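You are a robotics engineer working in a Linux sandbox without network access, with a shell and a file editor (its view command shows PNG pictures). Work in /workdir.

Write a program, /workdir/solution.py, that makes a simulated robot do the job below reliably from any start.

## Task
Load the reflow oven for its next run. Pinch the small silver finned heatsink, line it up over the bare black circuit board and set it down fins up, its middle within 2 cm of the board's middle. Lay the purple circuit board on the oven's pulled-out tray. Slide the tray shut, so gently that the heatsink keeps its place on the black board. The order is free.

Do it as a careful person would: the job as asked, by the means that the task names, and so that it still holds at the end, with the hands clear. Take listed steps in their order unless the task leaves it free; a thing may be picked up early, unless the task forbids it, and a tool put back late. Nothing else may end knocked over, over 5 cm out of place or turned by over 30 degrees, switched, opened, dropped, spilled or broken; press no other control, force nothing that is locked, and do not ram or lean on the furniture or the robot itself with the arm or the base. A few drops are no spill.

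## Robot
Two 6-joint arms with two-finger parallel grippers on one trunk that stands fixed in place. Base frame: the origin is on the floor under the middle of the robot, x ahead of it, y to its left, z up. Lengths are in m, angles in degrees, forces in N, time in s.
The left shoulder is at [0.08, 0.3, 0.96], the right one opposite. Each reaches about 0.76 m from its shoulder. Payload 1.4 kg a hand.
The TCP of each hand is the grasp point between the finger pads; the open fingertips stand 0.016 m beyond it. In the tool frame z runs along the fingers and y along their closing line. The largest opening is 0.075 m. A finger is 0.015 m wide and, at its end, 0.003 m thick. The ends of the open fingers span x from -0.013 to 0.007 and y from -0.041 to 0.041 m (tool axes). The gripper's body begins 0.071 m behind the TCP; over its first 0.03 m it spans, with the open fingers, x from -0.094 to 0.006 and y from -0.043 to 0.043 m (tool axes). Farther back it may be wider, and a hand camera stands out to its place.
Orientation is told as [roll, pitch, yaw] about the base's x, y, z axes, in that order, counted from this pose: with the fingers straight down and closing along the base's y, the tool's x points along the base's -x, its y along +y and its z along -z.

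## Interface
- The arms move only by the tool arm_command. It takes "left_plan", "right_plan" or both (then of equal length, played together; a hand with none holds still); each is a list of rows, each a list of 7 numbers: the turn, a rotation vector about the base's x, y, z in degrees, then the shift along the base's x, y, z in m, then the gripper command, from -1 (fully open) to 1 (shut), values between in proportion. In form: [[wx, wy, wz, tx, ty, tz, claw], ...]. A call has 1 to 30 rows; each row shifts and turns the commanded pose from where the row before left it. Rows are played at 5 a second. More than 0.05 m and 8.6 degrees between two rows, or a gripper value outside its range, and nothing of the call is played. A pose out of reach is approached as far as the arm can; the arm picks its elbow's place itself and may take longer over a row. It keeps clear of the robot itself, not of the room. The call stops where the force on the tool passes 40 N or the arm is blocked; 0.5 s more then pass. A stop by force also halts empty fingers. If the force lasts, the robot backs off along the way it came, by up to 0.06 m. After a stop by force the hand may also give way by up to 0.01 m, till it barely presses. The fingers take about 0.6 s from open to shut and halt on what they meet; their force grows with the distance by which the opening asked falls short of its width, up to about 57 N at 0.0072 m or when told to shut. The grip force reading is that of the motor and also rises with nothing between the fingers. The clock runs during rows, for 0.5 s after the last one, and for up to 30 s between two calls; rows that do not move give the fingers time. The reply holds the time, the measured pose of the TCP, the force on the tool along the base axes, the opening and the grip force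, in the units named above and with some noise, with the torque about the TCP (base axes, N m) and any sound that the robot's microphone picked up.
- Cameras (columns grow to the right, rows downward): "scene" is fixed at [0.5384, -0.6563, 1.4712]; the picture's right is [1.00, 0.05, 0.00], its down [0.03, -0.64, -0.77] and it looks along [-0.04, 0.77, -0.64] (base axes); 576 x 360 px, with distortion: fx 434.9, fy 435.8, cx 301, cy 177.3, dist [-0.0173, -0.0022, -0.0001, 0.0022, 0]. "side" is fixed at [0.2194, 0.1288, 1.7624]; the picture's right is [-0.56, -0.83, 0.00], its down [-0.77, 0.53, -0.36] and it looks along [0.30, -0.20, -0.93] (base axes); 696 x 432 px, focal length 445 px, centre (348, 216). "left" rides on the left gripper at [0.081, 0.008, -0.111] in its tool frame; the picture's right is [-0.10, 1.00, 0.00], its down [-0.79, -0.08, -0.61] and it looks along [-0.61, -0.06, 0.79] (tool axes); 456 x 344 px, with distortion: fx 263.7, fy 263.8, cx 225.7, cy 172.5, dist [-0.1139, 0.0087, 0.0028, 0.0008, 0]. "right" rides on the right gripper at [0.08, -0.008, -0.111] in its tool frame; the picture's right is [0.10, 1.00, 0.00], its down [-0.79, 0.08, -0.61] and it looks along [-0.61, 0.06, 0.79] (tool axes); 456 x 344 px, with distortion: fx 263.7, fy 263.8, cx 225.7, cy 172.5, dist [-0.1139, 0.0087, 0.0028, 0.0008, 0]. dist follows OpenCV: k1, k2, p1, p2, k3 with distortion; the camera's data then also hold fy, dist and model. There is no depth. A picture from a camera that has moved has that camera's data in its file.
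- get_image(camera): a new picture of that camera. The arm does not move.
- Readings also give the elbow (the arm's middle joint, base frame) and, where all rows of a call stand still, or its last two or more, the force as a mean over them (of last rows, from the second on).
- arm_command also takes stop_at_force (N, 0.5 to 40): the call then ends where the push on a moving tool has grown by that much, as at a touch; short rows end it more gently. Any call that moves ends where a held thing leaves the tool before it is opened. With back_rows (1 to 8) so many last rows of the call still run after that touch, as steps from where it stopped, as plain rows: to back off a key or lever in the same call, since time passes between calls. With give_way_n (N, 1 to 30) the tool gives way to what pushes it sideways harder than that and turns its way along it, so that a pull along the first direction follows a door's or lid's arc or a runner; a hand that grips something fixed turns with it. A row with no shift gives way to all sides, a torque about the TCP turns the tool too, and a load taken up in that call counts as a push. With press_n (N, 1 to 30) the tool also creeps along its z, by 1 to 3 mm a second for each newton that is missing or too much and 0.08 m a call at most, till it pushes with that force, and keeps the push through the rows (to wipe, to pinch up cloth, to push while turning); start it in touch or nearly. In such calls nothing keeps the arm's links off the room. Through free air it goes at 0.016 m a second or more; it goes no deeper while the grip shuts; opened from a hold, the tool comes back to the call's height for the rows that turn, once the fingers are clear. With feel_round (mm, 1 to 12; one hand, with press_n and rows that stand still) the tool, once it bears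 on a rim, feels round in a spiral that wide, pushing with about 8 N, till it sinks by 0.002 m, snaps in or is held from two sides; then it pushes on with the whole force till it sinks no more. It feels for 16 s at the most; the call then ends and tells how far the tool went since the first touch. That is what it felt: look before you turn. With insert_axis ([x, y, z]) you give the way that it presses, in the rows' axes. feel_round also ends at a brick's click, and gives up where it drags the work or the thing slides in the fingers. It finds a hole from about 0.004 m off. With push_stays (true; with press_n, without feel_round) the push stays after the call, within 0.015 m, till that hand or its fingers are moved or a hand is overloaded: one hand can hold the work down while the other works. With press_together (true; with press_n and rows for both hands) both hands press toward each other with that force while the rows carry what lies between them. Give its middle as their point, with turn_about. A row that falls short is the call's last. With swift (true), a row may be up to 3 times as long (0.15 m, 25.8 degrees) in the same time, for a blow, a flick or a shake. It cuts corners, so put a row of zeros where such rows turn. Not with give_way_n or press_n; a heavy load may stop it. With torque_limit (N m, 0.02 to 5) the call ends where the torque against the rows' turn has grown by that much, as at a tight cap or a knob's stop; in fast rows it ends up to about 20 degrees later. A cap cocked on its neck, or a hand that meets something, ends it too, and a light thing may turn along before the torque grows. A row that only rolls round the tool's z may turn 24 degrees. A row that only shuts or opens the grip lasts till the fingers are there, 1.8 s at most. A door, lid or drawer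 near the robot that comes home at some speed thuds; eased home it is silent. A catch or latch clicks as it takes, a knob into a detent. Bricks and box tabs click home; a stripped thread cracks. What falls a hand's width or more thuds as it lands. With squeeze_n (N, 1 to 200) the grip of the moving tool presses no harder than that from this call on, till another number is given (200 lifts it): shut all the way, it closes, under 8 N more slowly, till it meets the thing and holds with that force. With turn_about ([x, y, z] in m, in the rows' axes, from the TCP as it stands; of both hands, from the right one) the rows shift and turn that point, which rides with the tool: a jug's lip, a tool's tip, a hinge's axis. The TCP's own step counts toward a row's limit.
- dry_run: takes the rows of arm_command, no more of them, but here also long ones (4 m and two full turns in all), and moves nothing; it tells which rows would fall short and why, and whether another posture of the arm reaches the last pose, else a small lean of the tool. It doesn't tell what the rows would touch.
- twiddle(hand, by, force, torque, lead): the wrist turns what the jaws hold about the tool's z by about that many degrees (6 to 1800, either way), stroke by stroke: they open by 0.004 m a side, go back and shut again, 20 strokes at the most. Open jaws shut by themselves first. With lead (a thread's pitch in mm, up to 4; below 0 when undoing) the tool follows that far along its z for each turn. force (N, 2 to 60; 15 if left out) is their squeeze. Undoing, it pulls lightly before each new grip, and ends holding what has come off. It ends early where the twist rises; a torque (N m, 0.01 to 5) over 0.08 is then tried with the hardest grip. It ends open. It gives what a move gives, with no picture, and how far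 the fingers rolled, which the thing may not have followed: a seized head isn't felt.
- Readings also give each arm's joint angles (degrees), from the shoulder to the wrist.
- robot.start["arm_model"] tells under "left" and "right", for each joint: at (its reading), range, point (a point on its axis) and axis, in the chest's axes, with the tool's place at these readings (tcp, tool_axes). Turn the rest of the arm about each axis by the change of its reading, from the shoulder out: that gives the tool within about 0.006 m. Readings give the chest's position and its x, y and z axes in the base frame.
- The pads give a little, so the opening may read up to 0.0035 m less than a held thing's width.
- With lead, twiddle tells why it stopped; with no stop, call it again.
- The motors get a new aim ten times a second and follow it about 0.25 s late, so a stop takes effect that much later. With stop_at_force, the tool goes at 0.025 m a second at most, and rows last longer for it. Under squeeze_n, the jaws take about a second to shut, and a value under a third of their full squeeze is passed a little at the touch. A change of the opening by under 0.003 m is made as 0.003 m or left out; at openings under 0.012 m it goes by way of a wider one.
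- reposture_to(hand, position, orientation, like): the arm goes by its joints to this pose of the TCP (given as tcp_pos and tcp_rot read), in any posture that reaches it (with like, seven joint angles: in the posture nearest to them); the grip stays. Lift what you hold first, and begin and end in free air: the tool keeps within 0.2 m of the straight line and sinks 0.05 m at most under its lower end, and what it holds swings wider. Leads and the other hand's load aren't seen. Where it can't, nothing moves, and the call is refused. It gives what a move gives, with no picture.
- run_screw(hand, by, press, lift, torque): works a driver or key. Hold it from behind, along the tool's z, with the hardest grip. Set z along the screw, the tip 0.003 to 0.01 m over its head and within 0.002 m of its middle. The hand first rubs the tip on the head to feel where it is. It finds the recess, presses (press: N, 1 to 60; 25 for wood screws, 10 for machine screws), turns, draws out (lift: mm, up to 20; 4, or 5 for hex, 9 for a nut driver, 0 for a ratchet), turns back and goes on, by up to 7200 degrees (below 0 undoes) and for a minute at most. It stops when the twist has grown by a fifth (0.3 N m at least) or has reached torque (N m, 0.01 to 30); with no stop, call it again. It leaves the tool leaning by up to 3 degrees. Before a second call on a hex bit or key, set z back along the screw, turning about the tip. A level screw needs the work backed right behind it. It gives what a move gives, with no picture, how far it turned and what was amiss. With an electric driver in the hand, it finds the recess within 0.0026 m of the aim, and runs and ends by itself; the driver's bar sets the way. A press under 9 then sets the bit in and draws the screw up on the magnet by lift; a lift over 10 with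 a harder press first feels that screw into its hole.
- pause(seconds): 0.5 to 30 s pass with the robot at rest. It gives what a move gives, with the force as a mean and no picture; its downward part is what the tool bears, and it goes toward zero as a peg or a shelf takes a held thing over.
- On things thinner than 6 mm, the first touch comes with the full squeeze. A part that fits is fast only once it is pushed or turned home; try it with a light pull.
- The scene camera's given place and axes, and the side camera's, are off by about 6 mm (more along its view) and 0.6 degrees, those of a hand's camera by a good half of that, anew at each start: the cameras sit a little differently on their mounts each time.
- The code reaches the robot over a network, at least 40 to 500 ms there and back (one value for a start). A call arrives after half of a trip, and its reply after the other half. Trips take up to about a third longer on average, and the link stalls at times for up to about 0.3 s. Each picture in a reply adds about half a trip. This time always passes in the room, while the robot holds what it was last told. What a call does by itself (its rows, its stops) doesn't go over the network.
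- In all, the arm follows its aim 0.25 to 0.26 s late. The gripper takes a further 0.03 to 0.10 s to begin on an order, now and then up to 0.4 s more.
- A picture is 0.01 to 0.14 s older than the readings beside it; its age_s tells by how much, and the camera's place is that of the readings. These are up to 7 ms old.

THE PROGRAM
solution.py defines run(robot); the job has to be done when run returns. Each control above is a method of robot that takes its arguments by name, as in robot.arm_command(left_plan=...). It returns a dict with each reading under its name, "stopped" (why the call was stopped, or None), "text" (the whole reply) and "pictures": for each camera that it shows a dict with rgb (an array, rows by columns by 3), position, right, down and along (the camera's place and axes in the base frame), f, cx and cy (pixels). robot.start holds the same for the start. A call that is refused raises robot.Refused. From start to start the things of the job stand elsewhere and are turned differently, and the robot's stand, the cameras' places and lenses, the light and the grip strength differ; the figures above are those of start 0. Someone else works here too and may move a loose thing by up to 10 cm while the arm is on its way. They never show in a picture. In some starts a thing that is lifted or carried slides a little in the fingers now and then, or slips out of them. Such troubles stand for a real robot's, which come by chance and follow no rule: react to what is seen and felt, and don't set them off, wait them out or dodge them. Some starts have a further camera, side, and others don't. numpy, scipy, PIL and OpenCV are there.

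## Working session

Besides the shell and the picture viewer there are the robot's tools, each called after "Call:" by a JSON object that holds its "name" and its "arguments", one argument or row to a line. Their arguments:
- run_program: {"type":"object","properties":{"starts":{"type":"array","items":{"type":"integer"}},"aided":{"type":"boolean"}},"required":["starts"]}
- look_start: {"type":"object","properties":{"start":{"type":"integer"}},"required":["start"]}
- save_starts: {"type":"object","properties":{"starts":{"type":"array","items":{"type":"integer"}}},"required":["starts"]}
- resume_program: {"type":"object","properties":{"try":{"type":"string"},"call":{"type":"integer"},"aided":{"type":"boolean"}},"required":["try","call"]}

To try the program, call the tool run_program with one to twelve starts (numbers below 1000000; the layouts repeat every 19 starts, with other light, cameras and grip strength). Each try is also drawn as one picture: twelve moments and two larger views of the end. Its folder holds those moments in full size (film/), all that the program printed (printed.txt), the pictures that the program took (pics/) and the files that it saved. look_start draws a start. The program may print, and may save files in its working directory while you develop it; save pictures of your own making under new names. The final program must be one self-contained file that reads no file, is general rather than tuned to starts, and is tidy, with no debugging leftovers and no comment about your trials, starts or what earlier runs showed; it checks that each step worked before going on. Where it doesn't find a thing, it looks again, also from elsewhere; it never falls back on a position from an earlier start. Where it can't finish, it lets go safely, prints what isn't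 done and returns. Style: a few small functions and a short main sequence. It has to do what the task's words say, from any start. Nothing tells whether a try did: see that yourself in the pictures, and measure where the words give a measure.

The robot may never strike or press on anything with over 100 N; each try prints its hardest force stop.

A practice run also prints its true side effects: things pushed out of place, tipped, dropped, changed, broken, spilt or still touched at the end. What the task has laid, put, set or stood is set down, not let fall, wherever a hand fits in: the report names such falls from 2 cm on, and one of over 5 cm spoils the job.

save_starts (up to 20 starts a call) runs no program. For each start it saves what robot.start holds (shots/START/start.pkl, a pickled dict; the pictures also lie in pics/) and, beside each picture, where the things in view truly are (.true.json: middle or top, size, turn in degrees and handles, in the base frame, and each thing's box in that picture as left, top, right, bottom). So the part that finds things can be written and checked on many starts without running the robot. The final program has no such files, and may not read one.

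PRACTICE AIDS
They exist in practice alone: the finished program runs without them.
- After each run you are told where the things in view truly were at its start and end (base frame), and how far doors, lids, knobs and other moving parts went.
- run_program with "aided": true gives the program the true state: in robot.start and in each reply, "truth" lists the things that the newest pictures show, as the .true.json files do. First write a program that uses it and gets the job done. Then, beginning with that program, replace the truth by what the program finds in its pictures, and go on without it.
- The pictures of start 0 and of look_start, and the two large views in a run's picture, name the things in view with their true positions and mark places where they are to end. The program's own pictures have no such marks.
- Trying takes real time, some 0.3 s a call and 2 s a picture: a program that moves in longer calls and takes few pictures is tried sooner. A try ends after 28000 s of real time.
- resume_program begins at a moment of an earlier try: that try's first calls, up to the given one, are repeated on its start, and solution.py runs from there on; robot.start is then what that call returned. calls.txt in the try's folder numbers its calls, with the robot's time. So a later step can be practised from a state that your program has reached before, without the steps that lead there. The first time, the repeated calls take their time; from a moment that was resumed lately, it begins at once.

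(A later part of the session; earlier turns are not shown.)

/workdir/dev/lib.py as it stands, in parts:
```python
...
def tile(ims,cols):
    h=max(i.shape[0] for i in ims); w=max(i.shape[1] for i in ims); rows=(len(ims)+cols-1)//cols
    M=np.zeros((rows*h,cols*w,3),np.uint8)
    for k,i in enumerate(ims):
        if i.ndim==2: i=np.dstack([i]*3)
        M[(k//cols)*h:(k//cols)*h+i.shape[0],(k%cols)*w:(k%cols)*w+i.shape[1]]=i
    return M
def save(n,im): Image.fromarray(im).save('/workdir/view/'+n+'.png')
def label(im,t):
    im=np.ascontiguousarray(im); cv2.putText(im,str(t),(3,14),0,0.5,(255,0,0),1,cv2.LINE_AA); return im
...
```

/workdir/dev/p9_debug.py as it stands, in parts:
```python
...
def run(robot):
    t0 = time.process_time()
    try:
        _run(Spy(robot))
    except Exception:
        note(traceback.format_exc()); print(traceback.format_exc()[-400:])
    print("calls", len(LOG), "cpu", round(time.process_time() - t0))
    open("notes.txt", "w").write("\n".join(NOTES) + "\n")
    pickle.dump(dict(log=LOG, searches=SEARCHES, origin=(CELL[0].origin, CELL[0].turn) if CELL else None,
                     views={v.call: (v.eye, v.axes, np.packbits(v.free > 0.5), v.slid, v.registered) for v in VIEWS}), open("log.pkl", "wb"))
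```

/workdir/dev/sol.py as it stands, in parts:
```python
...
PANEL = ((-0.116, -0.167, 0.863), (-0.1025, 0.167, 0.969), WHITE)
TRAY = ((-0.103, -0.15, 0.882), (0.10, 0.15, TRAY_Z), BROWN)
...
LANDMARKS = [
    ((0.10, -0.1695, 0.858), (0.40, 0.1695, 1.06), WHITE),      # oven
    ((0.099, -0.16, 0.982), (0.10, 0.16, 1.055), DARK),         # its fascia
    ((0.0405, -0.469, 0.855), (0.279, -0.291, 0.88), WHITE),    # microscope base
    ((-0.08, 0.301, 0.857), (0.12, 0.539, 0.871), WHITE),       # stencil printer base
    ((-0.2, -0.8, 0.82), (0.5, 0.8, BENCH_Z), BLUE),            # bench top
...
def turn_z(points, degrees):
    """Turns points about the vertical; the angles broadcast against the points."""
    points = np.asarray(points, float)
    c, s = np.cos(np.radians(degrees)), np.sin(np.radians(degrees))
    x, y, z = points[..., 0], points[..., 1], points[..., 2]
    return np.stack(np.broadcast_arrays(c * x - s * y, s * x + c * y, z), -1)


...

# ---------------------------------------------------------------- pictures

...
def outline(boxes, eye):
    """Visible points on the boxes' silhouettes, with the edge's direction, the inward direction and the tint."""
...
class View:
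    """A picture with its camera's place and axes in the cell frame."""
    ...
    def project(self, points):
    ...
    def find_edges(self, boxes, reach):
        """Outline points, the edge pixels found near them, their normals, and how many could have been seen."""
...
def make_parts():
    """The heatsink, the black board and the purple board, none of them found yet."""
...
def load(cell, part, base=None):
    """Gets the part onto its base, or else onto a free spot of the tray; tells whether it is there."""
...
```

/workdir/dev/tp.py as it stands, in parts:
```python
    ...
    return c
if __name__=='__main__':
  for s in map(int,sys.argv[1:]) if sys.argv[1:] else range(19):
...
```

View /workdir/runs/005_start10/film.png

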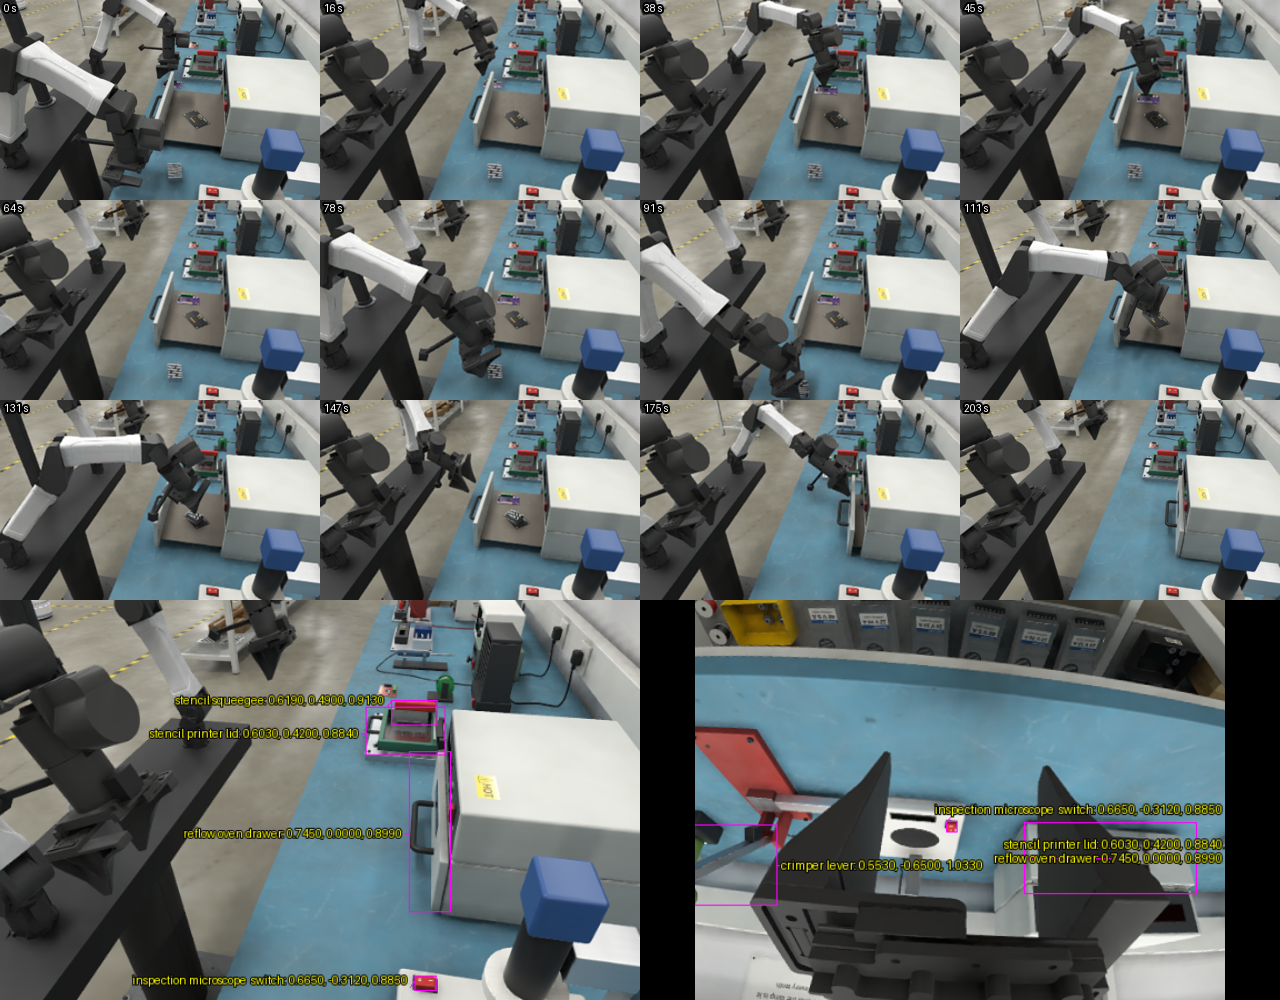

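```bash
cd /workdir/runs; cat 005_start10/notes.txt
```

```text
[1]   search cell 2 views [588   0   0][-1] q0.81 
[2] travel left [-312  326 1050][ 0 20  0] off [ 1  0 -4][ 0 -1  0]
[3] travel right [-304 -334 1050][ 0 20  0] off [ 2  0 -3][ 0 -1  0]
[4]   reg True 131 / 221 chi1 [ 9  6 -1] [0.2 0.  0.9] sd [1.4 2.1 2.1]
[5]   reg True 135 / 199 chi2 [ 1  0 -1] [ 3.7 -0.5 -2.7] sd [1.7 2.6 2.4]
[6]   reg True 274 / 402 chi3 [-8  0  1] [ 0.1  0.2 -0.7] sd [1.7 2.4 3.2]
[7]   reg True 391 / 483 chi1 [-3  0  2] [ 0.  -0.1 -0.5] sd [2.7 3.1 1.3]
[7]   search black board 4 views [ 11 -31 886][129] q0.75 true [ 11 -31 887][129]
[7]   search purple board 4 views [-118  251  850][2] q0.75 true [-120  250  857][3]
[7]   search purple board 4 views [ 12 -29 886][129] q0.21 true [-120  250  857][3]
[7] plan left purple board free head 0 [-1.326  0.002 25.336  0.593 -0.02   0.087  0.397 -0.895  0.009  0.277] cost 0.83 gaps 16 16
[9] travel left [-153  267  918][ 2 25  0] off [ 0  0 -1][0 0 0]
[10]   reg True 38 / 62 chi2 [-2 -2  1] [-0.4 -0.6 -0.8] sd [1.8 1.8 1.9]
[10]   search purple board 1 views [-115  251  850][2] q0.78 true [-120  250  857][3]
[11] opening left 32 -> 31
[13] travel left [-154  274  911][ 0 25  0] off [ 0  1 -1][0 0 0]
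[18] creep left [-130  274  871][ 0 25  0] off [-1  1  0][ 0 -1  0]
[19] opening left 0 -> 10
[22] travel left [-46 109 947][ 0 24  0] off [-1  1  0][0 0 0]
[23]   reg True 36 / 92 chi2 [-1 -1 -3] [-0.9  0.6 -0.9] sd [3.2 3.6 1.9]
[23]   search black board 1 views [ 24 -35 886][-62] q0.30 true [ 11 -31 887][129]
[25]   search black board 3 views [ 11 -31 886][128] q0.65 true [ 11 -31 887][129]
[34] creep left [-36 109 895][ 0 25 -1] off [ 0 -1 11][ 0  0 -1]
[35] opening left 26 -> 26
[38] opening left 75 -> 75
[40] travel left [-51 103 967][-4 27  0] off [ 0  0 -1][0 0 0]
[41]   reg True 55 / 126 chi3 [ 2  3 -3] [0.5 0.3 1. ] sd [2.2 1.8 1.7]
[41]   search purple board 1 views [-29  88 886][0] q0.40 true [-29  85 893][2]
[44] travel left [-312  326 1050][ 0 20  0] off [0 0 0][0 0 0]
[45]   reg True 144 / 236 chi1 [ 2 -1  1] [ 0.8 -0.7  1.1] sd [1.2 1.9 2. ]
[46]   reg True 133 / 198 chi0 [0 0 0] [0. 0. 0.] sd [1.3 1.9 1.8]
[48]   search purple board 4 views [ -42 -245  850][108] q0.13 true [-29  85 893][2]
[48]   search purple board 4 views [-29  85 886][1] q0.60 true [-29  85 893][2]
[48]   search black board 1 views [ 12 -32 886][130] q0.72 true [ 11 -31 887][129]
[49]   reg True 147 / 237 chi0 [0 0 0] [ 0. -0.  0.] sd [1.  1.5 1.6]
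[50]   reg True 132 / 198 chi0 [0 0 0] [ 0. -0.  0.] sd [1.1 1.7 1.6]
[52]   search black board 4 views [ 11 -31 886][130] q0.75 true [ 11 -31 887][129]
[52]   search heatsink 4 views [ -33 -256  850][103] q0.90 true [ -34 -255  861][103]
[52]   search heatsink 4 views [ 10 -28 886][23] q0.43 true [ -34 -255  861][103]
[52] plan right heatsink base head 270 [ 0.198  0.006 47.236  0.511 -0.     0.    61.189  2.285 -1.285  0.527] cost 1.27 gaps 16 15
[54] travel right [ -63 -270  919][17 32  0] off [2 2 0][0 0 0]
[55]   reg True 65 / 144 chi3 [ 3 -3  2] [ 0.5  0.3 -1.4] sd [0.8 1.6 1.1]
[55]   search heatsink 1 views [ -63 -292  850][12] q0.38 true [ -58 -313  861][104]
[57]   search heatsink 3 views [ -51 -306  850][101] q0.82 true [ -61 -321  861][103]
[57]   search heatsink 3 views [-56  70 886][178] q0.42 true [ -61 -321  861][103]
[57] plan right heatsink base head 270 [-1.146  0.005 46.116  0.    -0.    -0.    61.061  2.946 -1.585  0.496] cost 1.23 gaps 16 14
[59] travel right [ -82 -314  920][10 31  0] off [0 1 0][0 0 0]
[60]   reg True 51 / 129 chi1 [-1  2  0] [ 0.1 -0.2  0.4] sd [1.5 2.  1.5]
[60]   search heatsink 1 views [ -53 -319  850][100] q0.89 true [ -61 -321  861][103]
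[61] opening right 72 -> 72
[62] travel right [ -65 -320  913][ 9 46  0] off [ 1 -2  0][0 0 0]
[69] creep right [ -65 -320  873][ 9 46  0] off [1 0 1][0 1 0]
[70] opening right 0 -> 50
[75] travel right [ -5 -59 950][61 49 -2] off [-1  0 -3][0 0 0]
[76]   reg False 26 / 91 chi1 [0 0 0] [0. 0. 0.] sd [5.5 5.7 5.5]
[76]   search black board 1 views [ 22 -21 886][128] q0.36 true [ 11 -31 887][129]
[78]   search black board 3 views [ 22 -21 886][128] q0.34 true [ 11 -31 887][129]
[88] creep right [  5 -42 898][61 49 -2] off [ 6  3 20][ 0  3 -2]
[89] opening right 66 -> 66
[92] opening right 75 -> 75
[95] travel right [-24 -77 970][52 39  0] off [0 1 1][0 0 0]
[96]   reg True 116 / 209 chi2 [-7 -2  1] [-0.5  1.8  0.8] sd [0.4 2.5 0.8]
[96]   search heatsink 1 views [  6 -20 886][144] q0.70 true [  4 -33 899][145]
[96]   search black board 1 views [  9 -22 886][129] q0.39 true [ 11 -31 887][129]
[99] travel right [-304 -334 1050][ 0 20  0] off [0 0 1][0 0 0]
[101] travel left [-176   72  945][-6 66  0] off [0 0 0][0 0 0]
[102]   reg True 48 / 105 chi3 [-1 -1  5] [-1.8  0.1 -0.4] sd [2.6 2.5 1.3]
[103] opening left 0 -> 0
[123] !! heard thud
[133] creep left [ 84  72 945][-6 66  0] off [-3  1 -5][ -4 -11   1]
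[137] travel left [-312  326 1050][ 0 20  0] off [-1  0  1][0 0 0]
```

```bash
cd /workdir/dev; cat > show.py <<'E'
import lib, sys, pickle, glob
from sol import *
def loadrun(r):
    return pickle.load(open(glob.glob(f'/workdir/runs/{r}*/log.pkl')[0] if not glob.glob(f'/workdir/runs/{r}/log.pkl') else f'/workdir/runs/{r}/log.pkl','rb'))
def getview(L,i):
    n,kw,r=L['log'][i]; p=r['pictures'][kw['camera']]; eye,axes,free,slid,reg=L['views'][i]
    v=View(p,eye,axes); v.free=np.unpackbits(free)[:v.free.size].reshape(v.free.shape).astype(np.float32); v.registered=reg; v.slid=slid; v.rgb=p['rgb']; v.cam=kw['camera']; return v
def marksof(slid):
    st=[slid,0,0]; return LANDMARKS+[(np.add(l,st),np.add(h,st),t) for l,h,t in(PANEL,TRAY)]
def draw(L,i,sc=1.4,v=None):
    v=v or getview(L,i); im=v.rgb.copy(); m=v.free<.5; im[m]=(im[m]*.6+np.array([90,0,0])*.4+20).astype(np.uint8)
    im=cv2.resize(im,None,fx=sc,fy=sc,interpolation=cv2.INTER_CUBIC)
    B=marksof(v.slid); P=outline(B,v.eye)[0]
    def dot(uv,c,r=1.5):
        for u in uv:
            if abs(u).max()<3000: cv2.circle(im,tuple(np.round(((u+.5)*sc-.5)*16).astype(int).tolist()),int(r*16),c,-1,cv2.LINE_AA,4)
    dot(v.project(P),(255,0,0)); pts,found,nrm,vis=v.find_edges(B,2); ok=abs(((v.project(pts)-found)*nrm).sum(1))<1; dot(v.project(pts[ok]),(0,255,0))
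    parts={p.name:p for p in make_parts()}
    for name,calls,zone,level,(pl,q) in L['searches']:
        if i in calls and name in parts:
            p=parts[name]; z=p.size[2] if name=='heatsink' else .0016
            c=pl[:3]+turn_z(np.array([[-1,-1,0],[1,-1,0],[1,1,0],[-1,1,0]])*np.array(p.size)/2+[0,0,z],pl[3]); uv=(v.project(c)+.5)*sc-.5
            if abs(uv).max()<3000:
                cv2.polylines(im,[np.round(uv*16).astype(np.int32)],True,(255,255,0) if q>.45 else (255,0,255),1,cv2.LINE_AA,4)
                cv2.putText(im,f'{name[0]}{q:.2f}',tuple(uv[0].astype(int).tolist()),0,.4,(255,255,0),1,cv2.LINE_AA)
    return lib.label(im,f'{i} {v.cam} {v.registered}')
if __name__=='__main__':
    ims=[]
    for a in sys.argv[1:]:
        r,idx=a.split(':'); L=loadrun(r); ims+=[draw(L,int(i)-1) for i in idx.split(',')]
    lib.save('a',lib.tile(ims,3 if len(ims)>4 else 2))
E
python show.py 005_start10:10,23,41,60,76,96; grep -v "travel\|opening" ../runs/005_start1/notes.txt
```

```text
[1]   search cell 2 views [539 158   0][0] q0.78 
[4]   reg True 84 / 204 chi2 [11 10  1] [ 0.4 -0.8  1.8] sd [3.  1.9 3.2]
[5]   reg True 133 / 206 chi1 [ 2 11  3] [ 0.6 -1.7 -0.8] sd [1.3 2.3 2.7]
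[6]   reg True 368 / 492 chi6 [-3 11 16] [ 0.1 -0.2 -0.2] sd [3.5 3.8 3.3]
[7]   reg True 222 / 262 chi1 [-3  5  0] [-0.1  0.1 -0.3] sd [2.6 3.9 2. ]
[7]   search black board 4 views [   9 -108  886][-85] q0.60 true [   9 -108  887][-84]
[7]   search purple board 4 views [-57 211 850][-165] q0.70 true [-56 211 857][-165]
[7]   search purple board 4 views [   8 -109  886][-85] q0.19 true [-56 211 857][-165]
[7] plan left purple board free head 90 [ 4.266  0.001 16.86   0.    -0.026  0.06   0.406 -0.128  0.111  0.   ] cost 0.77 gaps 14 15
[10]   reg True 32 / 62 chi3 [-4 -6  6] [0.1 1.2 0.1] sd [3.5 1.9 3.4]
[10]   search purple board 1 views [-47 207 850][-164] q0.64 true [-56 211 857][-165]
[20] creep left [-14 225 870][-69  17   0] off [0 0 4][0 0 0]
[25]   reg True 40 / 76 chi0 [3 0 2] [ 0.6 -0.1  0.6] sd [2.8 1.4 2.2]
[25]   search black board 1 views [  18 -120  886][-81] q0.36 true [   9 -108  887][-84]
[27]   search black board 3 views [   8 -108  886][-84] q0.50 true [   9 -108  887][-84]
[36] creep left [-34 100 894][ 0 17  0] off [ 1  0 18][0 1 0]
[43]   reg False 29 / 99 chi2 [0 0 0] [0. 0. 0.] sd [3.8 3.  3.4]
[43]   search purple board 1 views [-32  56 886][-82] q0.51 true [-31  63 893][-91]
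[43]   search black board 1 views [  16 -118  886][-83] q0.73 true [   9 -108  887][-85]
[46]   reg True 115 / 214 chi2 [ 5  3 -1] [ 0.4 -1.1 -0.7] sd [2.2 1.6 4.3]
[47]   reg True 131 / 207 chi0 [0 0 0] [-0.  0. -0.] sd [1.  1.7 1.9]
[49]   search black board 4 views [   9 -108  886][-84] q0.60 true [   9 -108  887][-85]
[49]   search heatsink 4 views [-124 -238  850][66] q0.85 true [-126 -238  861][65]
[49]   search heatsink 4 views [-64  66 886][95] q0.35 true [-126 -238  861][65]
[49] plan right heatsink base head 0 [ 0.064  0.004 39.605  0.023 -0.    -0.    40.524  0.868 -0.308  0.334] cost 0.94 gaps 17 17
[52]   reg True 60 / 69 chi2 [-6  0  2] [ 0.   1.  -0.2] sd [0.8 1.5 1.5]
[52]   search heatsink 1 views [-126 -237  850][66] q0.99 true [-126 -238  861][65]
[61] creep right [-130 -248  874][66 40  0] off [0 1 0][ 0  1 -1]
[66]   reg True 64 / 144 chi0 [ 0 -1 -1] [-0.3  0.2  0.2] sd [0.6 0.8 1.4]
[66]   search black board 1 views [   9 -105  886][-85] q0.68 true [   9 -108  887][-85]
[83] creep right [   0 -113  899][41 41  0] off [ 4  3 13][ 0  4 -1]
[89]   reg True 87 / 167 chi1 [ 0  3 -1] [ 0.1 -0.1  0.3] sd [0.4 0.9 1.1]
[89]   search heatsink 1 views [  18 -102  886][39] q0.81 true [  13 -106  899][41]
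[89]   search black board 1 views [  10 -106  886][-85] q0.49 true [   9 -108  887][-84]
[93]   reg True 52 / 106 chi6 [-4  0  5] [-2.1 -1.  -0.2] sd [1.7 2.1 0.9]
[111] !! heard thud
[122] creep left [ 84  63 946][-5 63  0] off [-1 -1 -4][ -1 -11  -1]
```

View /workdir/view/a.png

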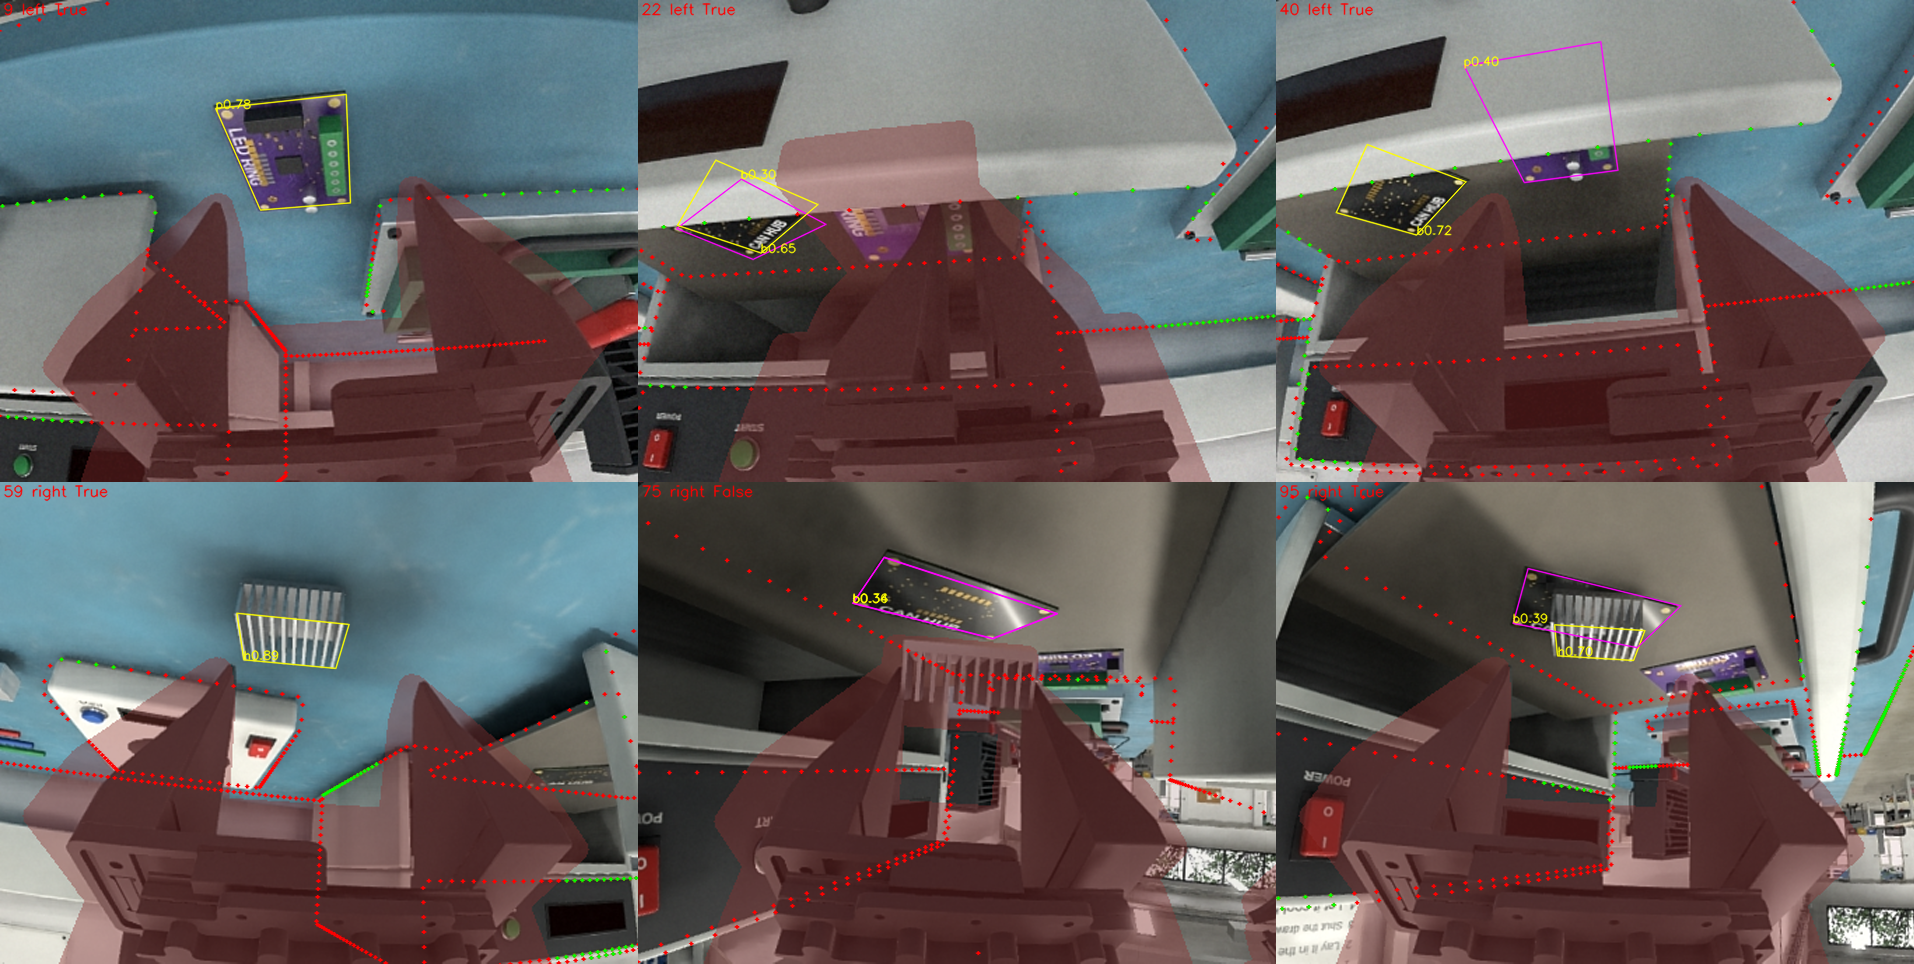

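```bash
cd /workdir/dev; python - <<'E'
from show import *
np.set_printoptions(suppress=True,precision=1,linewidth=200)
for r,a in(('005_start10',103),('005_start1',94)):
    L=loadrun(r); c=0
    for i in range(a,a+30):
        n,kw,rep=L['log'][i]
        if n=='arm_command' and 'left_plan' in kw:
            P=np.array(kw['left_plan']); c+=P[:,3].sum()
            print(i,len(P),'cmd %.0f'%(c*1e3),np.array(rep['left_tcp_pos'])*1e3,np.array(rep['left_tcp_rot']),rep['left_contact_force'],rep.get('heard',''))
L=loadrun('005_start10'); L2=loadrun('005_start1')
ims=[]
for LL,i,nm in((L,9,'p'),(L,59,'h'),(L,75,'b'),(L,95,'h'),(L2,9,'p'),(L2,51,'h'),(L2,65,'b'),(L2,88,'h')):
    v=getview(LL,i); pl=[s[4][0] for s in LL['searches'] if i in s[1] and s[0][0]==nm][0]; u=v.project(pl[:3]+[0,0,.005]).astype(int)
    im=cv2.copyMakeBorder(v.rgb,80,80,80,80,0)[u[1]+80-55:u[1]+80+55,u[0]+80-75:u[0]+80+75]; ims.append(cv2.resize(im,None,fx=3.2,fy=3.2,interpolation=cv2.INTER_CUBIC))
lib.save('a',lib.tile(ims,4))
E
```

```text
103 3 cmd 22 [421.   74.4 940.7] [  3.8 -65.  -11. ] [-2.6, 1.8, 1.3] 
104 2 cmd 24 [425.7  69.7 945. ] [  3.1 -65.4 -10.4] [-2.3, 2.7, -0.1] 
105 30 cmd 173 [545.6  62.2 915.4] [  6.4 -58.5 -16.2] [-11.4, 2.6, -0.2] 
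106 11 cmd 222 [594.9  60.4 915.8] [  5.9 -58.4 -15.7] [-12.5, 1.3, -0.5] 
107 2 cmd 226 [599.7  62.9 924.2] [  5.9 -58.2 -15.6] [-12.0, 2.4, -1.2] 
108 2 cmd 230 [603.7  64.6 932.2] [  5.7 -58.2 -15.5] [-11.2, 1.3, -0.3] 
109 2 cmd 234 [608.1  66.4 940.7] [  5.5 -58.6 -15.2] [-11.9, 1.8, -0.7] 
110 2 cmd 238 [612.7  67.3 941.8] [  5.4 -58.5 -15.2] [-12.4, 2.4, -0.5] 
111 2 cmd 242 [616.1  68.2 942. ] [  5.4 -58.5 -15.1] [-12.9, 2.5, -0.4] 
112 2 cmd 246 [620.3  67.9 942.1] [  5.4 -58.5 -15. ] [-13.2, 2.4, 0.1] 
113 2 cmd 250 [624.4  67.1 942.9] [  5.3 -58.5 -15. ] [-11.8, 1.4, -1.1] 
114 2 cmd 254 [629.1  67.7 943.6] [  5.3 -58.5 -15. ] [-12.7, 2.2, -0.8] 
115 2 cmd 258 [632.4  67.4 943.7] [  5.2 -58.5 -14.9] [-12.7, 2.5, -1.7] 
116 2 cmd 262 [635.9  67.7 943.4] [  5.2 -58.5 -14.9] [-12.2, 2.3, -0.5] 
117 2 cmd 266 [640.7  67.9 943. ] [  5.1 -58.5 -14.9] [-18.7, 4.9, -1.8] 
118 2 cmd 270 [645.2  68.  944.3] [  5.1 -58.6 -14.8] [-13.2, 2.1, -0.8] 
119 2 cmd 274 [648.8  68.  942.5] [  5.1 -58.6 -14.8] [-13.5, 3.3, -0.1] 
120 2 cmd 278 [652.   67.8 943.8] [  5.  -58.6 -14.7] [-12.9, 3.2, -0.8] 
121 2 cmd 282 [656.9  67.3 943.9] [  5.  -58.6 -14.7] [-13.3, 2.3, -0.8] 
122 2 cmd 286 [660.3  67.8 942. ] [  5.1 -58.2 -14.8] [-14.1, 2.2, -0.8] thud
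123 2 cmd 290 [660.4  66.9 939. ] [  5.1 -57.2 -15.1] [-14.8, 3.3, -1.2] 
124 2 cmd 293 [660.8  66.  937.4] [  5.  -56.4 -15.3] [-16.3, 2.2, -0.5] 
125 2 cmd 296 [661.   65.7 937.8] [  4.8 -55.7 -15.5] [-16.8, 2.9, 0.0] 
126 2 cmd 299 [661.1  65.8 936.4] [  4.7 -54.9 -15.6] [-17.5, 2.5, -1.3] 
127 2 cmd 301 [661.2  65.8 937.6] [  4.5 -54.4 -15.7] [-17.5, 2.3, -0.4] 
128 2 cmd 304 [661.4  66.1 937.6] [  4.5 -53.7 -15.7] [-17.7, 3.2, -1.2] 
129 2 cmd 306 [661.6  65.6 937.1] [  4.3 -53.  -15.9] [-26.6, 6.3, -2.3] 
130 2 cmd 308 [661.8  65.1 938.8] [  4.1 -52.6 -16. ] [-18.4, 1.4, -0.4] 
131 2 cmd 310 [662.2  65.6 937.5] [  3.9 -51.7 -16. ] [-14.8, -0.2, -0.3] 
132 2 cmd 295 [661.   68.8 937.9] [  4.2 -54.4 -15.5] [2.2, -4.5, 1.5] 
94 4 cmd 26 [370.1 216.  926.4] [  0.6 -60.6  -7.2] [-2.9, 1.1, 1.0] 
95 2 cmd 29 [373.7 215.7 932.3] [  0.8 -61.3  -7.4] [-1.3, 0.1, -0.6] 
96 30 cmd 179 [508.5 214.1 915.4] [  0.5 -57.1  -7.8] [-8.2, 0.8, -0.2] 
97 11 cmd 229 [558.3 213.2 916.8] [  0.4 -57.3  -7.6] [-8.2, 0.2, 0.0] 
98 2 cmd 233 [563.  213.7 922.9] [  0.4 -57.4  -7.6] [-9.8, 0.7, -0.4] 
99 2 cmd 237 [567.4 214.2 927. ] [  0.4 -57.4  -7.6] [-8.5, 0.5, -0.5] 
100 2 cmd 241 [572.3 213.4 928.8] [  0.4 -57.4  -7.6] [-9.9, -0.4, -0.8] 
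101 2 cmd 245 [575.5 214.5 929.8] [  0.3 -57.4  -7.6] [-7.7, -0.4, -0.5] 
102 2 cmd 249 [579.6 214.6 930.8] [  0.3 -57.4  -7.5] [-8.7, 0.1, -0.7] 
103 2 cmd 253 [583.  214.2 931. ] [  0.3 -57.4  -7.5] [-9.0, 0.0, -1.2] 
104 2 cmd 257 [587.5 214.2 931.2] [  0.2 -57.4  -7.5] [-8.4, 0.0, -0.3] 
105 2 cmd 261 [590.9 215.6 930.3] [  0.2 -57.3  -7.4] [-9.7, -0.9, -0.5] 
106 2 cmd 265 [595.4 214.7 931.9] [  0.2 -57.5  -7.4] [-8.6, -0.3, -0.2] 
107 2 cmd 269 [599.1 214.1 932. ] [  0.2 -57.5  -7.4] [-9.3, 0.3, 0.3] 
108 2 cmd 273 [602.9 213.8 931. ] [  0.2 -57.4  -7.4] [-12.8, 0.4, -1.0] 
109 2 cmd 277 [607.8 214.2 932. ] [  0.1 -57.5  -7.4] [-6.2, 0.0, -0.2] 
110 2 cmd 281 [611.4 213.6 931.1] [  0.1 -57.4  -7.4] [-10.3, -0.6, -0.7] thud
111 2 cmd 283 [611.3 214.2 929.3] [  0.1 -56.7  -7.4] [-10.5, -0.1, -0.8] 
112 2 cmd 285 [611.2 214.2 927.4] [  0.1 -56.   -7.5] [-10.4, 0.6, -0.2] 
113 2 cmd 287 [611.3 214.3 926.9] [  0.  -55.4  -7.5] [-11.1, 0.0, -0.3] 
114 2 cmd 289 [611.5 214.3 924.8] [  0.1 -54.5  -7.5] [-11.6, 1.1, 0.0] 
115 2 cmd 291 [611.8 213.8 926.2] [ -0.1 -54.   -7.6] [-12.8, -0.7, -0.6] 
116 2 cmd 293 [611.8 214.2 926.6] [ -0.2 -53.6  -7.6] [-12.8, 0.5, -1.0] 
117 2 cmd 295 [611.8 214.3 925.3] [ -0.1 -52.7  -7.6] [-14.9, 1.2, -1.2] 
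118 2 cmd 297 [611.8 214.2 926.4] [ -0.1 -52.4  -7.6] [-13.5, -0.4, -0.3] 
119 2 cmd 299 [611.9 214.  926.9] [ -0.2 -51.8  -7.6] [-14.7, 0.5, -1.2] 
120 2 cmd 301 [612.3 213.3 926.9] [ -0.4 -51.3  -7.6] [-14.5, 0.6, -0.4] 
121 2 cmd 303 [612.4 213.1 927.1] [ -0.5 -50.7  -7.6] [-14.8, 0.4, -1.9] 
122 7 cmd 214 [563.5 220.7 969.6] [  3.2 -71.8  -8.5] [3.1, 0.6, 1.0] 
123 16 cmd -80 [ 269.8  322.1 1035.8] [  1.2 -18.4  -2.4] [0.3, -1.1, -2.1] 
```

View /workdir/view/a.png

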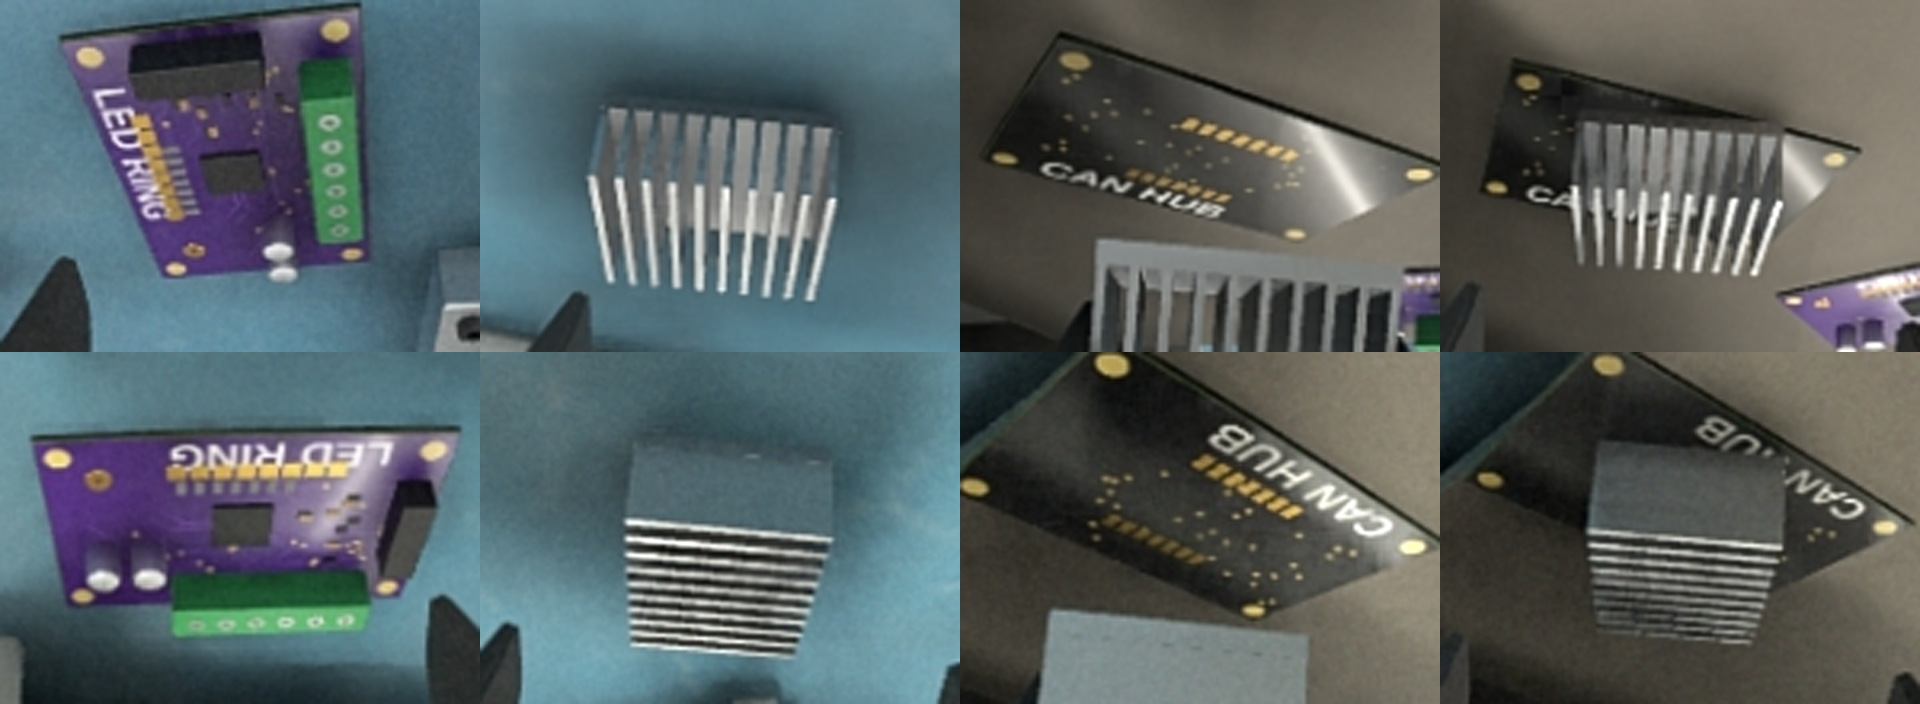

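```bash
cd /workdir/dev; python - <<'E'
from show import *
np.set_printoptions(suppress=True,precision=1,linewidth=200)
L=loadrun('005_start10'); L2=loadrun('005_start1')
ims=[]
pads=np.array([[x,y,.0016] for x in(-.04,.04) for y in(-.025,.025)])
from scipy.optimize import least_squares
for LL,i,nm in((L,9,'p'),(L2,9,'p'),(L,75,'b'),(L2,65,'b'),(L,59,'h'),(L2,51,'h')):
    v=getview(LL,i); pl=[s[4][0] for s in LL['searches'] if i in s[1] and s[0][0]==nm][0]
    def W(P,q): return pl[:3]+q[:3]+turn_z(P@Rotation.from_rotvec([q[3],q[4],0]).as_matrix().T,pl[3]+q[5]*57.3)
    q=np.zeros(6)
    if nm!='h':
        g=cv2.GaussianBlur(v.image[...,0]+v.image[...,1]-1.3*v.image[...,2],(0,0),1.); U=[]
        for u in v.project(W(pads,q)):
            x,y=np.round(u).astype(int); y0=max(y-8,0); p=g[y0:y+9,x-8:x+9]; m=(p>(p.max()+np.median(p))/2).astype(np.uint8); n,lab,st,c=cv2.connectedComponentsWithStats(m); k=lab.flat[p.argmax()]; U.append(c[k]+[x-8,y0])
        r=least_squares(lambda q:np.r_[(v.project(W(pads,q))-U).ravel(),q[3:5]*3],q); q=r.x; print(nm,'dpos',q[:3]*1e3,'tilt',np.degrees(q[3:]),'res',r.fun[:8])
    X,Y=np.meshgrid(np.arange(-.05,.05,1/6000),-np.arange(-.035,.035,1/6000))
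    uv=v.project(W(np.dstack([X,Y,0*X+(.022 if nm=='h' else .0016)]),q)).astype(np.float32)
    im=cv2.remap(v.rgb,uv[...,0],uv[...,1],cv2.INTER_CUBIC)
    for x in range(0,600,60):
        for y in range(30,420,60): cv2.circle(im,(x,y),1,(255,0,0),-1)
    ims.append(im)
lib.save('a',lib.tile(ims,2))
E
```

```text
p dpos [-2.  -0.5  2.1] tilt [-0.4 -1.  -0. ] res [ 0.1 -0.1 -0.1  0.1 -0.2  0.1  0.2 -0.1]
p dpos [-3.1  7.3  8.9] tilt [-0.  -1.2 -0.5] res [-0.  -0.   0.1  0.1  0.1  0.1 -0.1 -0.1]
b dpos [-1.3 -1.5  0.8] tilt [-3.6  0.  -0.7] res [ 0.1  0.  -0.1 -0.  -0.2 -0.1  0.1  0. ]
b dpos [-1.2 -2.7  1.5] tilt [-0.5  0.   1.1] res [ 0.1  0.  -0.2 -0.  -0.1 -0.   0.1  0. ]
```

View /workdir/view/a.png

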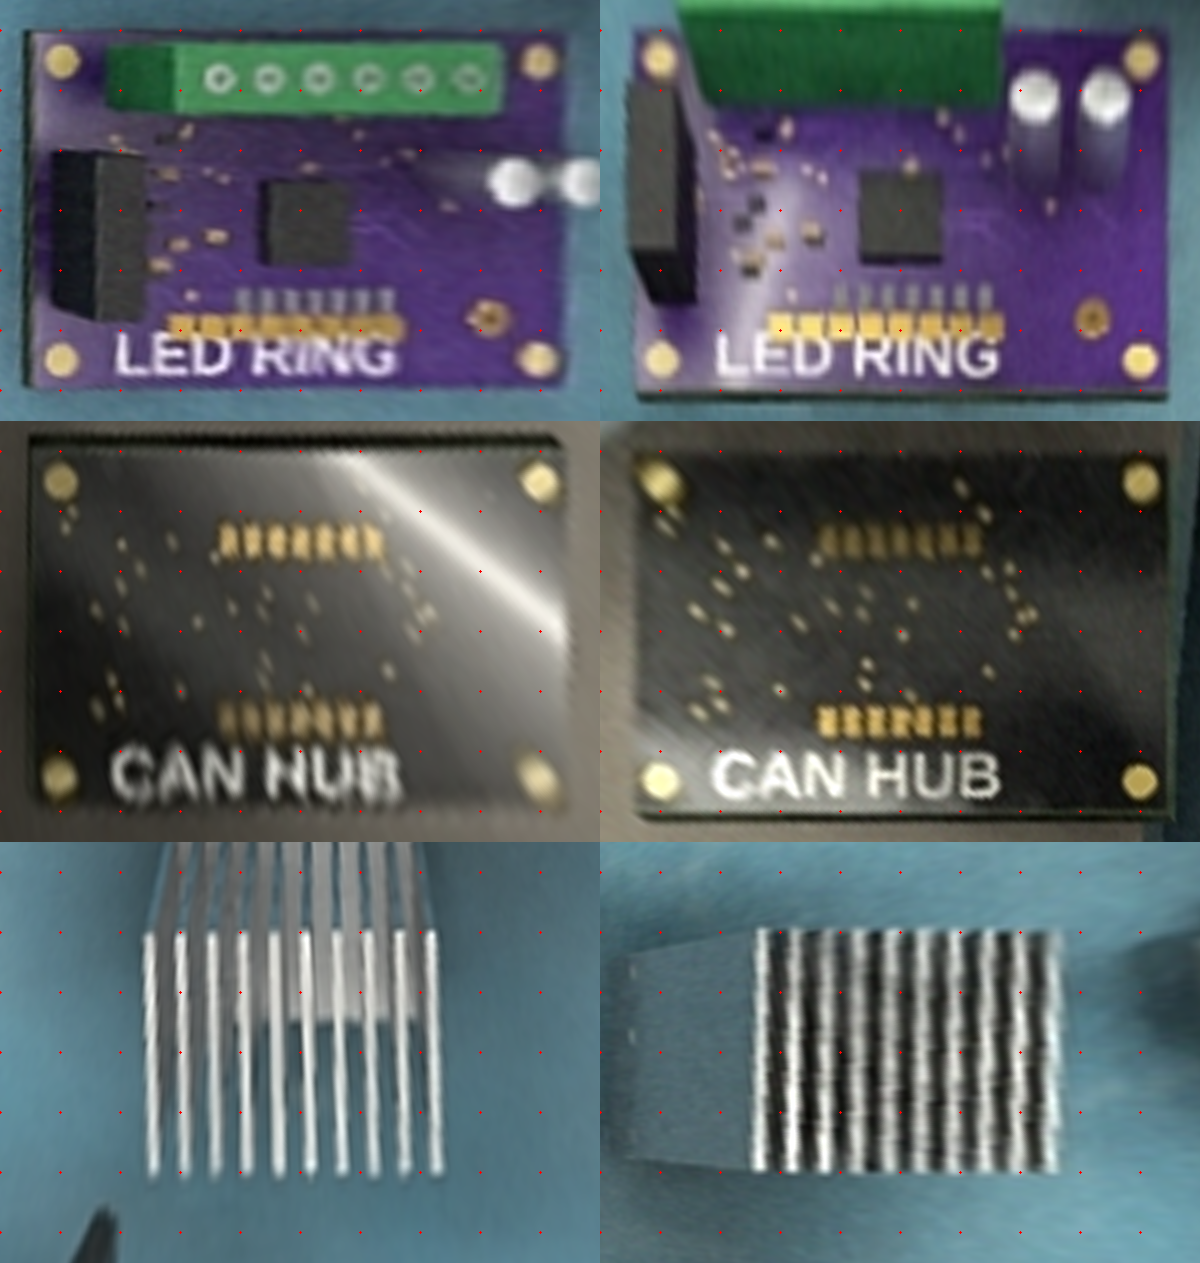

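```bash
cd /workdir/dev; python - <<'E'
from show import *
np.set_printoptions(suppress=True,precision=1,linewidth=200)
for r,a,b,h in(('005_start10',25,37,'left'),('005_start10',78,91,'right'),('005_start1',66,86,'right')):
    L=loadrun(r); c=np.zeros(3); print(r)
    for i in range(a,b):
        n,kw,rep=L['log'][i]
        if n=='arm_command' and h+'_plan' in kw:
            P=np.array(kw[h+'_plan']); c+=P[:,3:6].sum(0)
            print(i,len(P),c*1e3,np.array(rep[h+'_tcp_pos'])*1e3,np.array(rep[h+'_tcp_rot']),rep[h+'_contact_force'],rep[h+'_opening'],rep.get('heard',''))
E
```

```text
005_start10
25 4 [  6.3  -0.1 -22.2] [542.7 105.2 928.1] [  0.2 -24.5  -0.3] [-1.7, 1.4, 0.0] 0.01 
26 2 [  7.6   1.  -26.2] [543.5 105.7 926.2] [  0.2 -24.7  -0.2] [0.0, 0.6, 1.2] 0.01 
27 2 [  8.6   1.9 -30.2] [545.  105.8 921.7] [  0.2 -24.6  -0.2] [-0.4, 0.0, 1.2] 0.01 
28 2 [  8.9   2.7 -34.2] [544.7 107.5 912.9] [  0.3 -24.3  -0.1] [2.4, -1.5, 1.5] 0.01 
29 2 [  9.4   2.9 -38.2] [544.7 107.6 908.9] [  0.3 -24.3  -0.2] [3.0, -2.3, 1.8] 0.01 
30 2 [  9.9   3.  -42.2] [545.5 107.4 908.4] [  0.2 -24.4  -0.2] [5.2, -2.8, 4.6] 0.01 
31 2 [ 10.    3.2 -46.2] [545.7 107.4 908.2] [  0.2 -24.4  -0.1] [5.8, -3.8, 5.7] 0.01 
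32 2 [ 10.1   3.4 -50.2] [546.  107.3 907.9] [  0.1 -24.7  -0.1] [6.6, -3.7, 7.8] 0.01 
33 2 [ 10.1   3.4 -42.5] [546.1 107.2 908.3] [  0.  -24.7  -0.1] [0.7, -1.3, 2.0] 0.01 
34 3 [ 10.1   3.4 -42.5] [545.9 107.1 908.1] [  0.1 -24.5  -0.2] [-4.9, 3.2, -1.1] 0.0259 
35 6 [-1.   4.4 -0.9] [534.9 110.6 932.5] [  0.8 -23.6  -0.5] [0.6, 0.4, -2.6] 0.0259 
36 3 [-1.1  1.9 16.4] [536.3 108.6 954.4] [  0.7 -25.4  -0.6] [0.5, 0.6, -1.9] 0.0259 
005_start10
78 2 [ 0.5 -0.3  3.1] [577.3 -58.3 947.1] [ -4.3 -44.3  67.1] [-6.1, -2.1, -1.9] 0.0496 
79 2 [1.7 0.1 6.2] [580.2 -57.3 951.4] [ -4.6 -44.5  67.4] [-6.5, -2.6, -3.0] 0.0496 
80 4 [  6.9  10.8 -20. ] [586.5 -47.6 930.6] [ -4.9 -45.1  67.6] [-1.4, -1.0, 0.9] 0.0496 
81 2 [  7.7  13.7 -24. ] [586.9 -44.7 924.2] [ -4.5 -44.9  67.4] [-1.0, -1.3, 0.6] 0.0496 
82 2 [  8.3  15.5 -28. ] [588.  -42.9 921.8] [ -4.7 -45.1  67.5] [-0.3, -1.2, 0.9] 0.0496 
83 2 [  8.5  16.5 -32. ] [589.6 -41.3 918.6] [ -5.1 -45.4  67.8] [-4.7, -2.0, 0.5] 0.0496 
84 2 [  8.1  16.8 -36. ] [591.6 -39.8 918.2] [ -5.7 -46.   68.1] [2.3, -0.4, 3.0] 0.0496 
85 2 [  6.8  16.6 -40. ] [594.3 -37.7 918.5] [ -6.7 -47.   69.1] [11.3, 3.5, 5.2] 0.0496 
86 2 [  4.5  15.5 -44. ] [594.3 -37.4 917.7] [ -7.6 -47.6  69.8] [6.4, 0.2, 4.9] 0.0496 
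87 2 [  4.5  15.5 -36.3] [594.  -37.5 917.9] [ -7.5 -47.6  69.8] [-0.5, -0.9, 0.3] 0.0496 
88 3 [  4.5  15.5 -36.3] [588.1 -40.  914.5] [ -5.6 -46.4  68.4] [0.3, 0.0, -0.1] 0.0662 
89 6 [-5.1 -2.4 -0.6] [573.  -58.2 934.5] [ -2.4 -42.8  65.8] [-0.1, 0.5, -1.5] 0.0662 
90 3 [ 0.4 -2.1 15.1] [577.6 -58.1 947.5] [ -4.  -44.   66.8] [0.0, 0.6, -2.3] 0.0662 
005_start1
66 2 [-2.6  2.2 -1.9] [530.4  24.  940.1] [ -0.2 -39.3  41.4] [3.2, 1.5, 0.8] 0.0395 
67 2 [-1.5  3.5  4.7] [530.8  24.9 939. ] [ -0.4 -39.8  41.6] [5.5, 3.0, 0.1] 0.0395 
68 2 [-0.7  3.8 12.5] [530.4  25.4 942.5] [ -0.4 -40.2  42.1] [2.5, 2.1, -0.4] 0.0395 
69 4 [ 6.4  9.4 -8.2] [537.4  30.3 938.1] [ -0.7 -41.5  42.3] [-5.0, -3.3, -0.6] 0.0395 
70 2 [  8.6  11.3 -12.2] [539.4  31.6 931.8] [ -0.7 -41.2  42.3] [-4.8, -3.3, -1.2] 0.0395 
71 2 [  9.9  12.6 -16.2] [541.4  33.3 929.9] [ -0.7 -41.4  42.3] [-4.0, -2.8, -1.3] 0.0395 
72 2 [ 10.5  13.3 -20.2] [542.5  34.4 926.3] [ -0.7 -41.5  42.4] [2.0, 1.6, 0.4] 0.0395 
73 2 [ 10.6  13.5 -24.2] [543.9  35.3 925.6] [ -0.8 -41.8  42.4] [-1.1, -1.2, 1.9] 0.0395 
74 2 [ 10.2  13.4 -28.2] [543.6  35.4 920.6] [ -0.8 -41.9  42.4] [1.0, -0.7, 1.0] 0.0395 
75 2 [  9.8  13.2 -32.2] [543.8  35.4 917.5] [ -0.8 -42.   42.5] [3.4, 1.2, 1.8] 0.0395 
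76 2 [  9.4  13.1 -36.2] [542.8  35.  912.4] [ -0.8 -41.9  42.4] [0.8, 0.1, 0.8] 0.0395 
77 2 [  9.4  13.1 -40.2] [543.   35.2 910.3] [ -0.8 -42.1  42.5] [5.0, 2.4, 2.8] 0.0395 
78 2 [  9.3  13.  -44.2] [544.   36.3 907.6] [ -0.9 -42.6  42.6] [3.6, 1.5, 1.0] 0.0395 
79 2 [  8.9  12.5 -48.2] [546.2  37.6 907.4] [ -1.  -43.4  42.7] [3.9, 2.6, 2.7] 0.0395 
80 2 [  7.5  11.4 -52.2] [546.4  37.7 907.3] [ -1.1 -43.9  42.7] [5.5, 2.6, 4.1] 0.0395 
81 2 [  6.   10.3 -56.2] [546.4  37.9 907.2] [ -1.2 -44.6  42.8] [3.9, 2.0, 3.3] 0.0395 
82 2 [  6.   10.3 -48.1] [546.3  37.9 907.5] [ -1.2 -44.6  42.9] [-3.3, -2.0, 0.1] 0.0395 
83 3 [  6.   10.3 -48.1] [542.7  35.7 904.7] [ -1.  -43.5  42.7] [-3.5, -2.9, 1.1] 0.0563 
84 6 [-5.1 -0.1 -6. ] [527.9  23.8 927.9] [  0.  -38.1  41.9] [0.7, -0.6, -3.1] 0.0563 
85 3 [-1.5  1.3 12.9] [532.1  25.7 949.8] [ -0.5 -40.6  42.2] [5.3, 3.2, 0.5] 0.0563 
```

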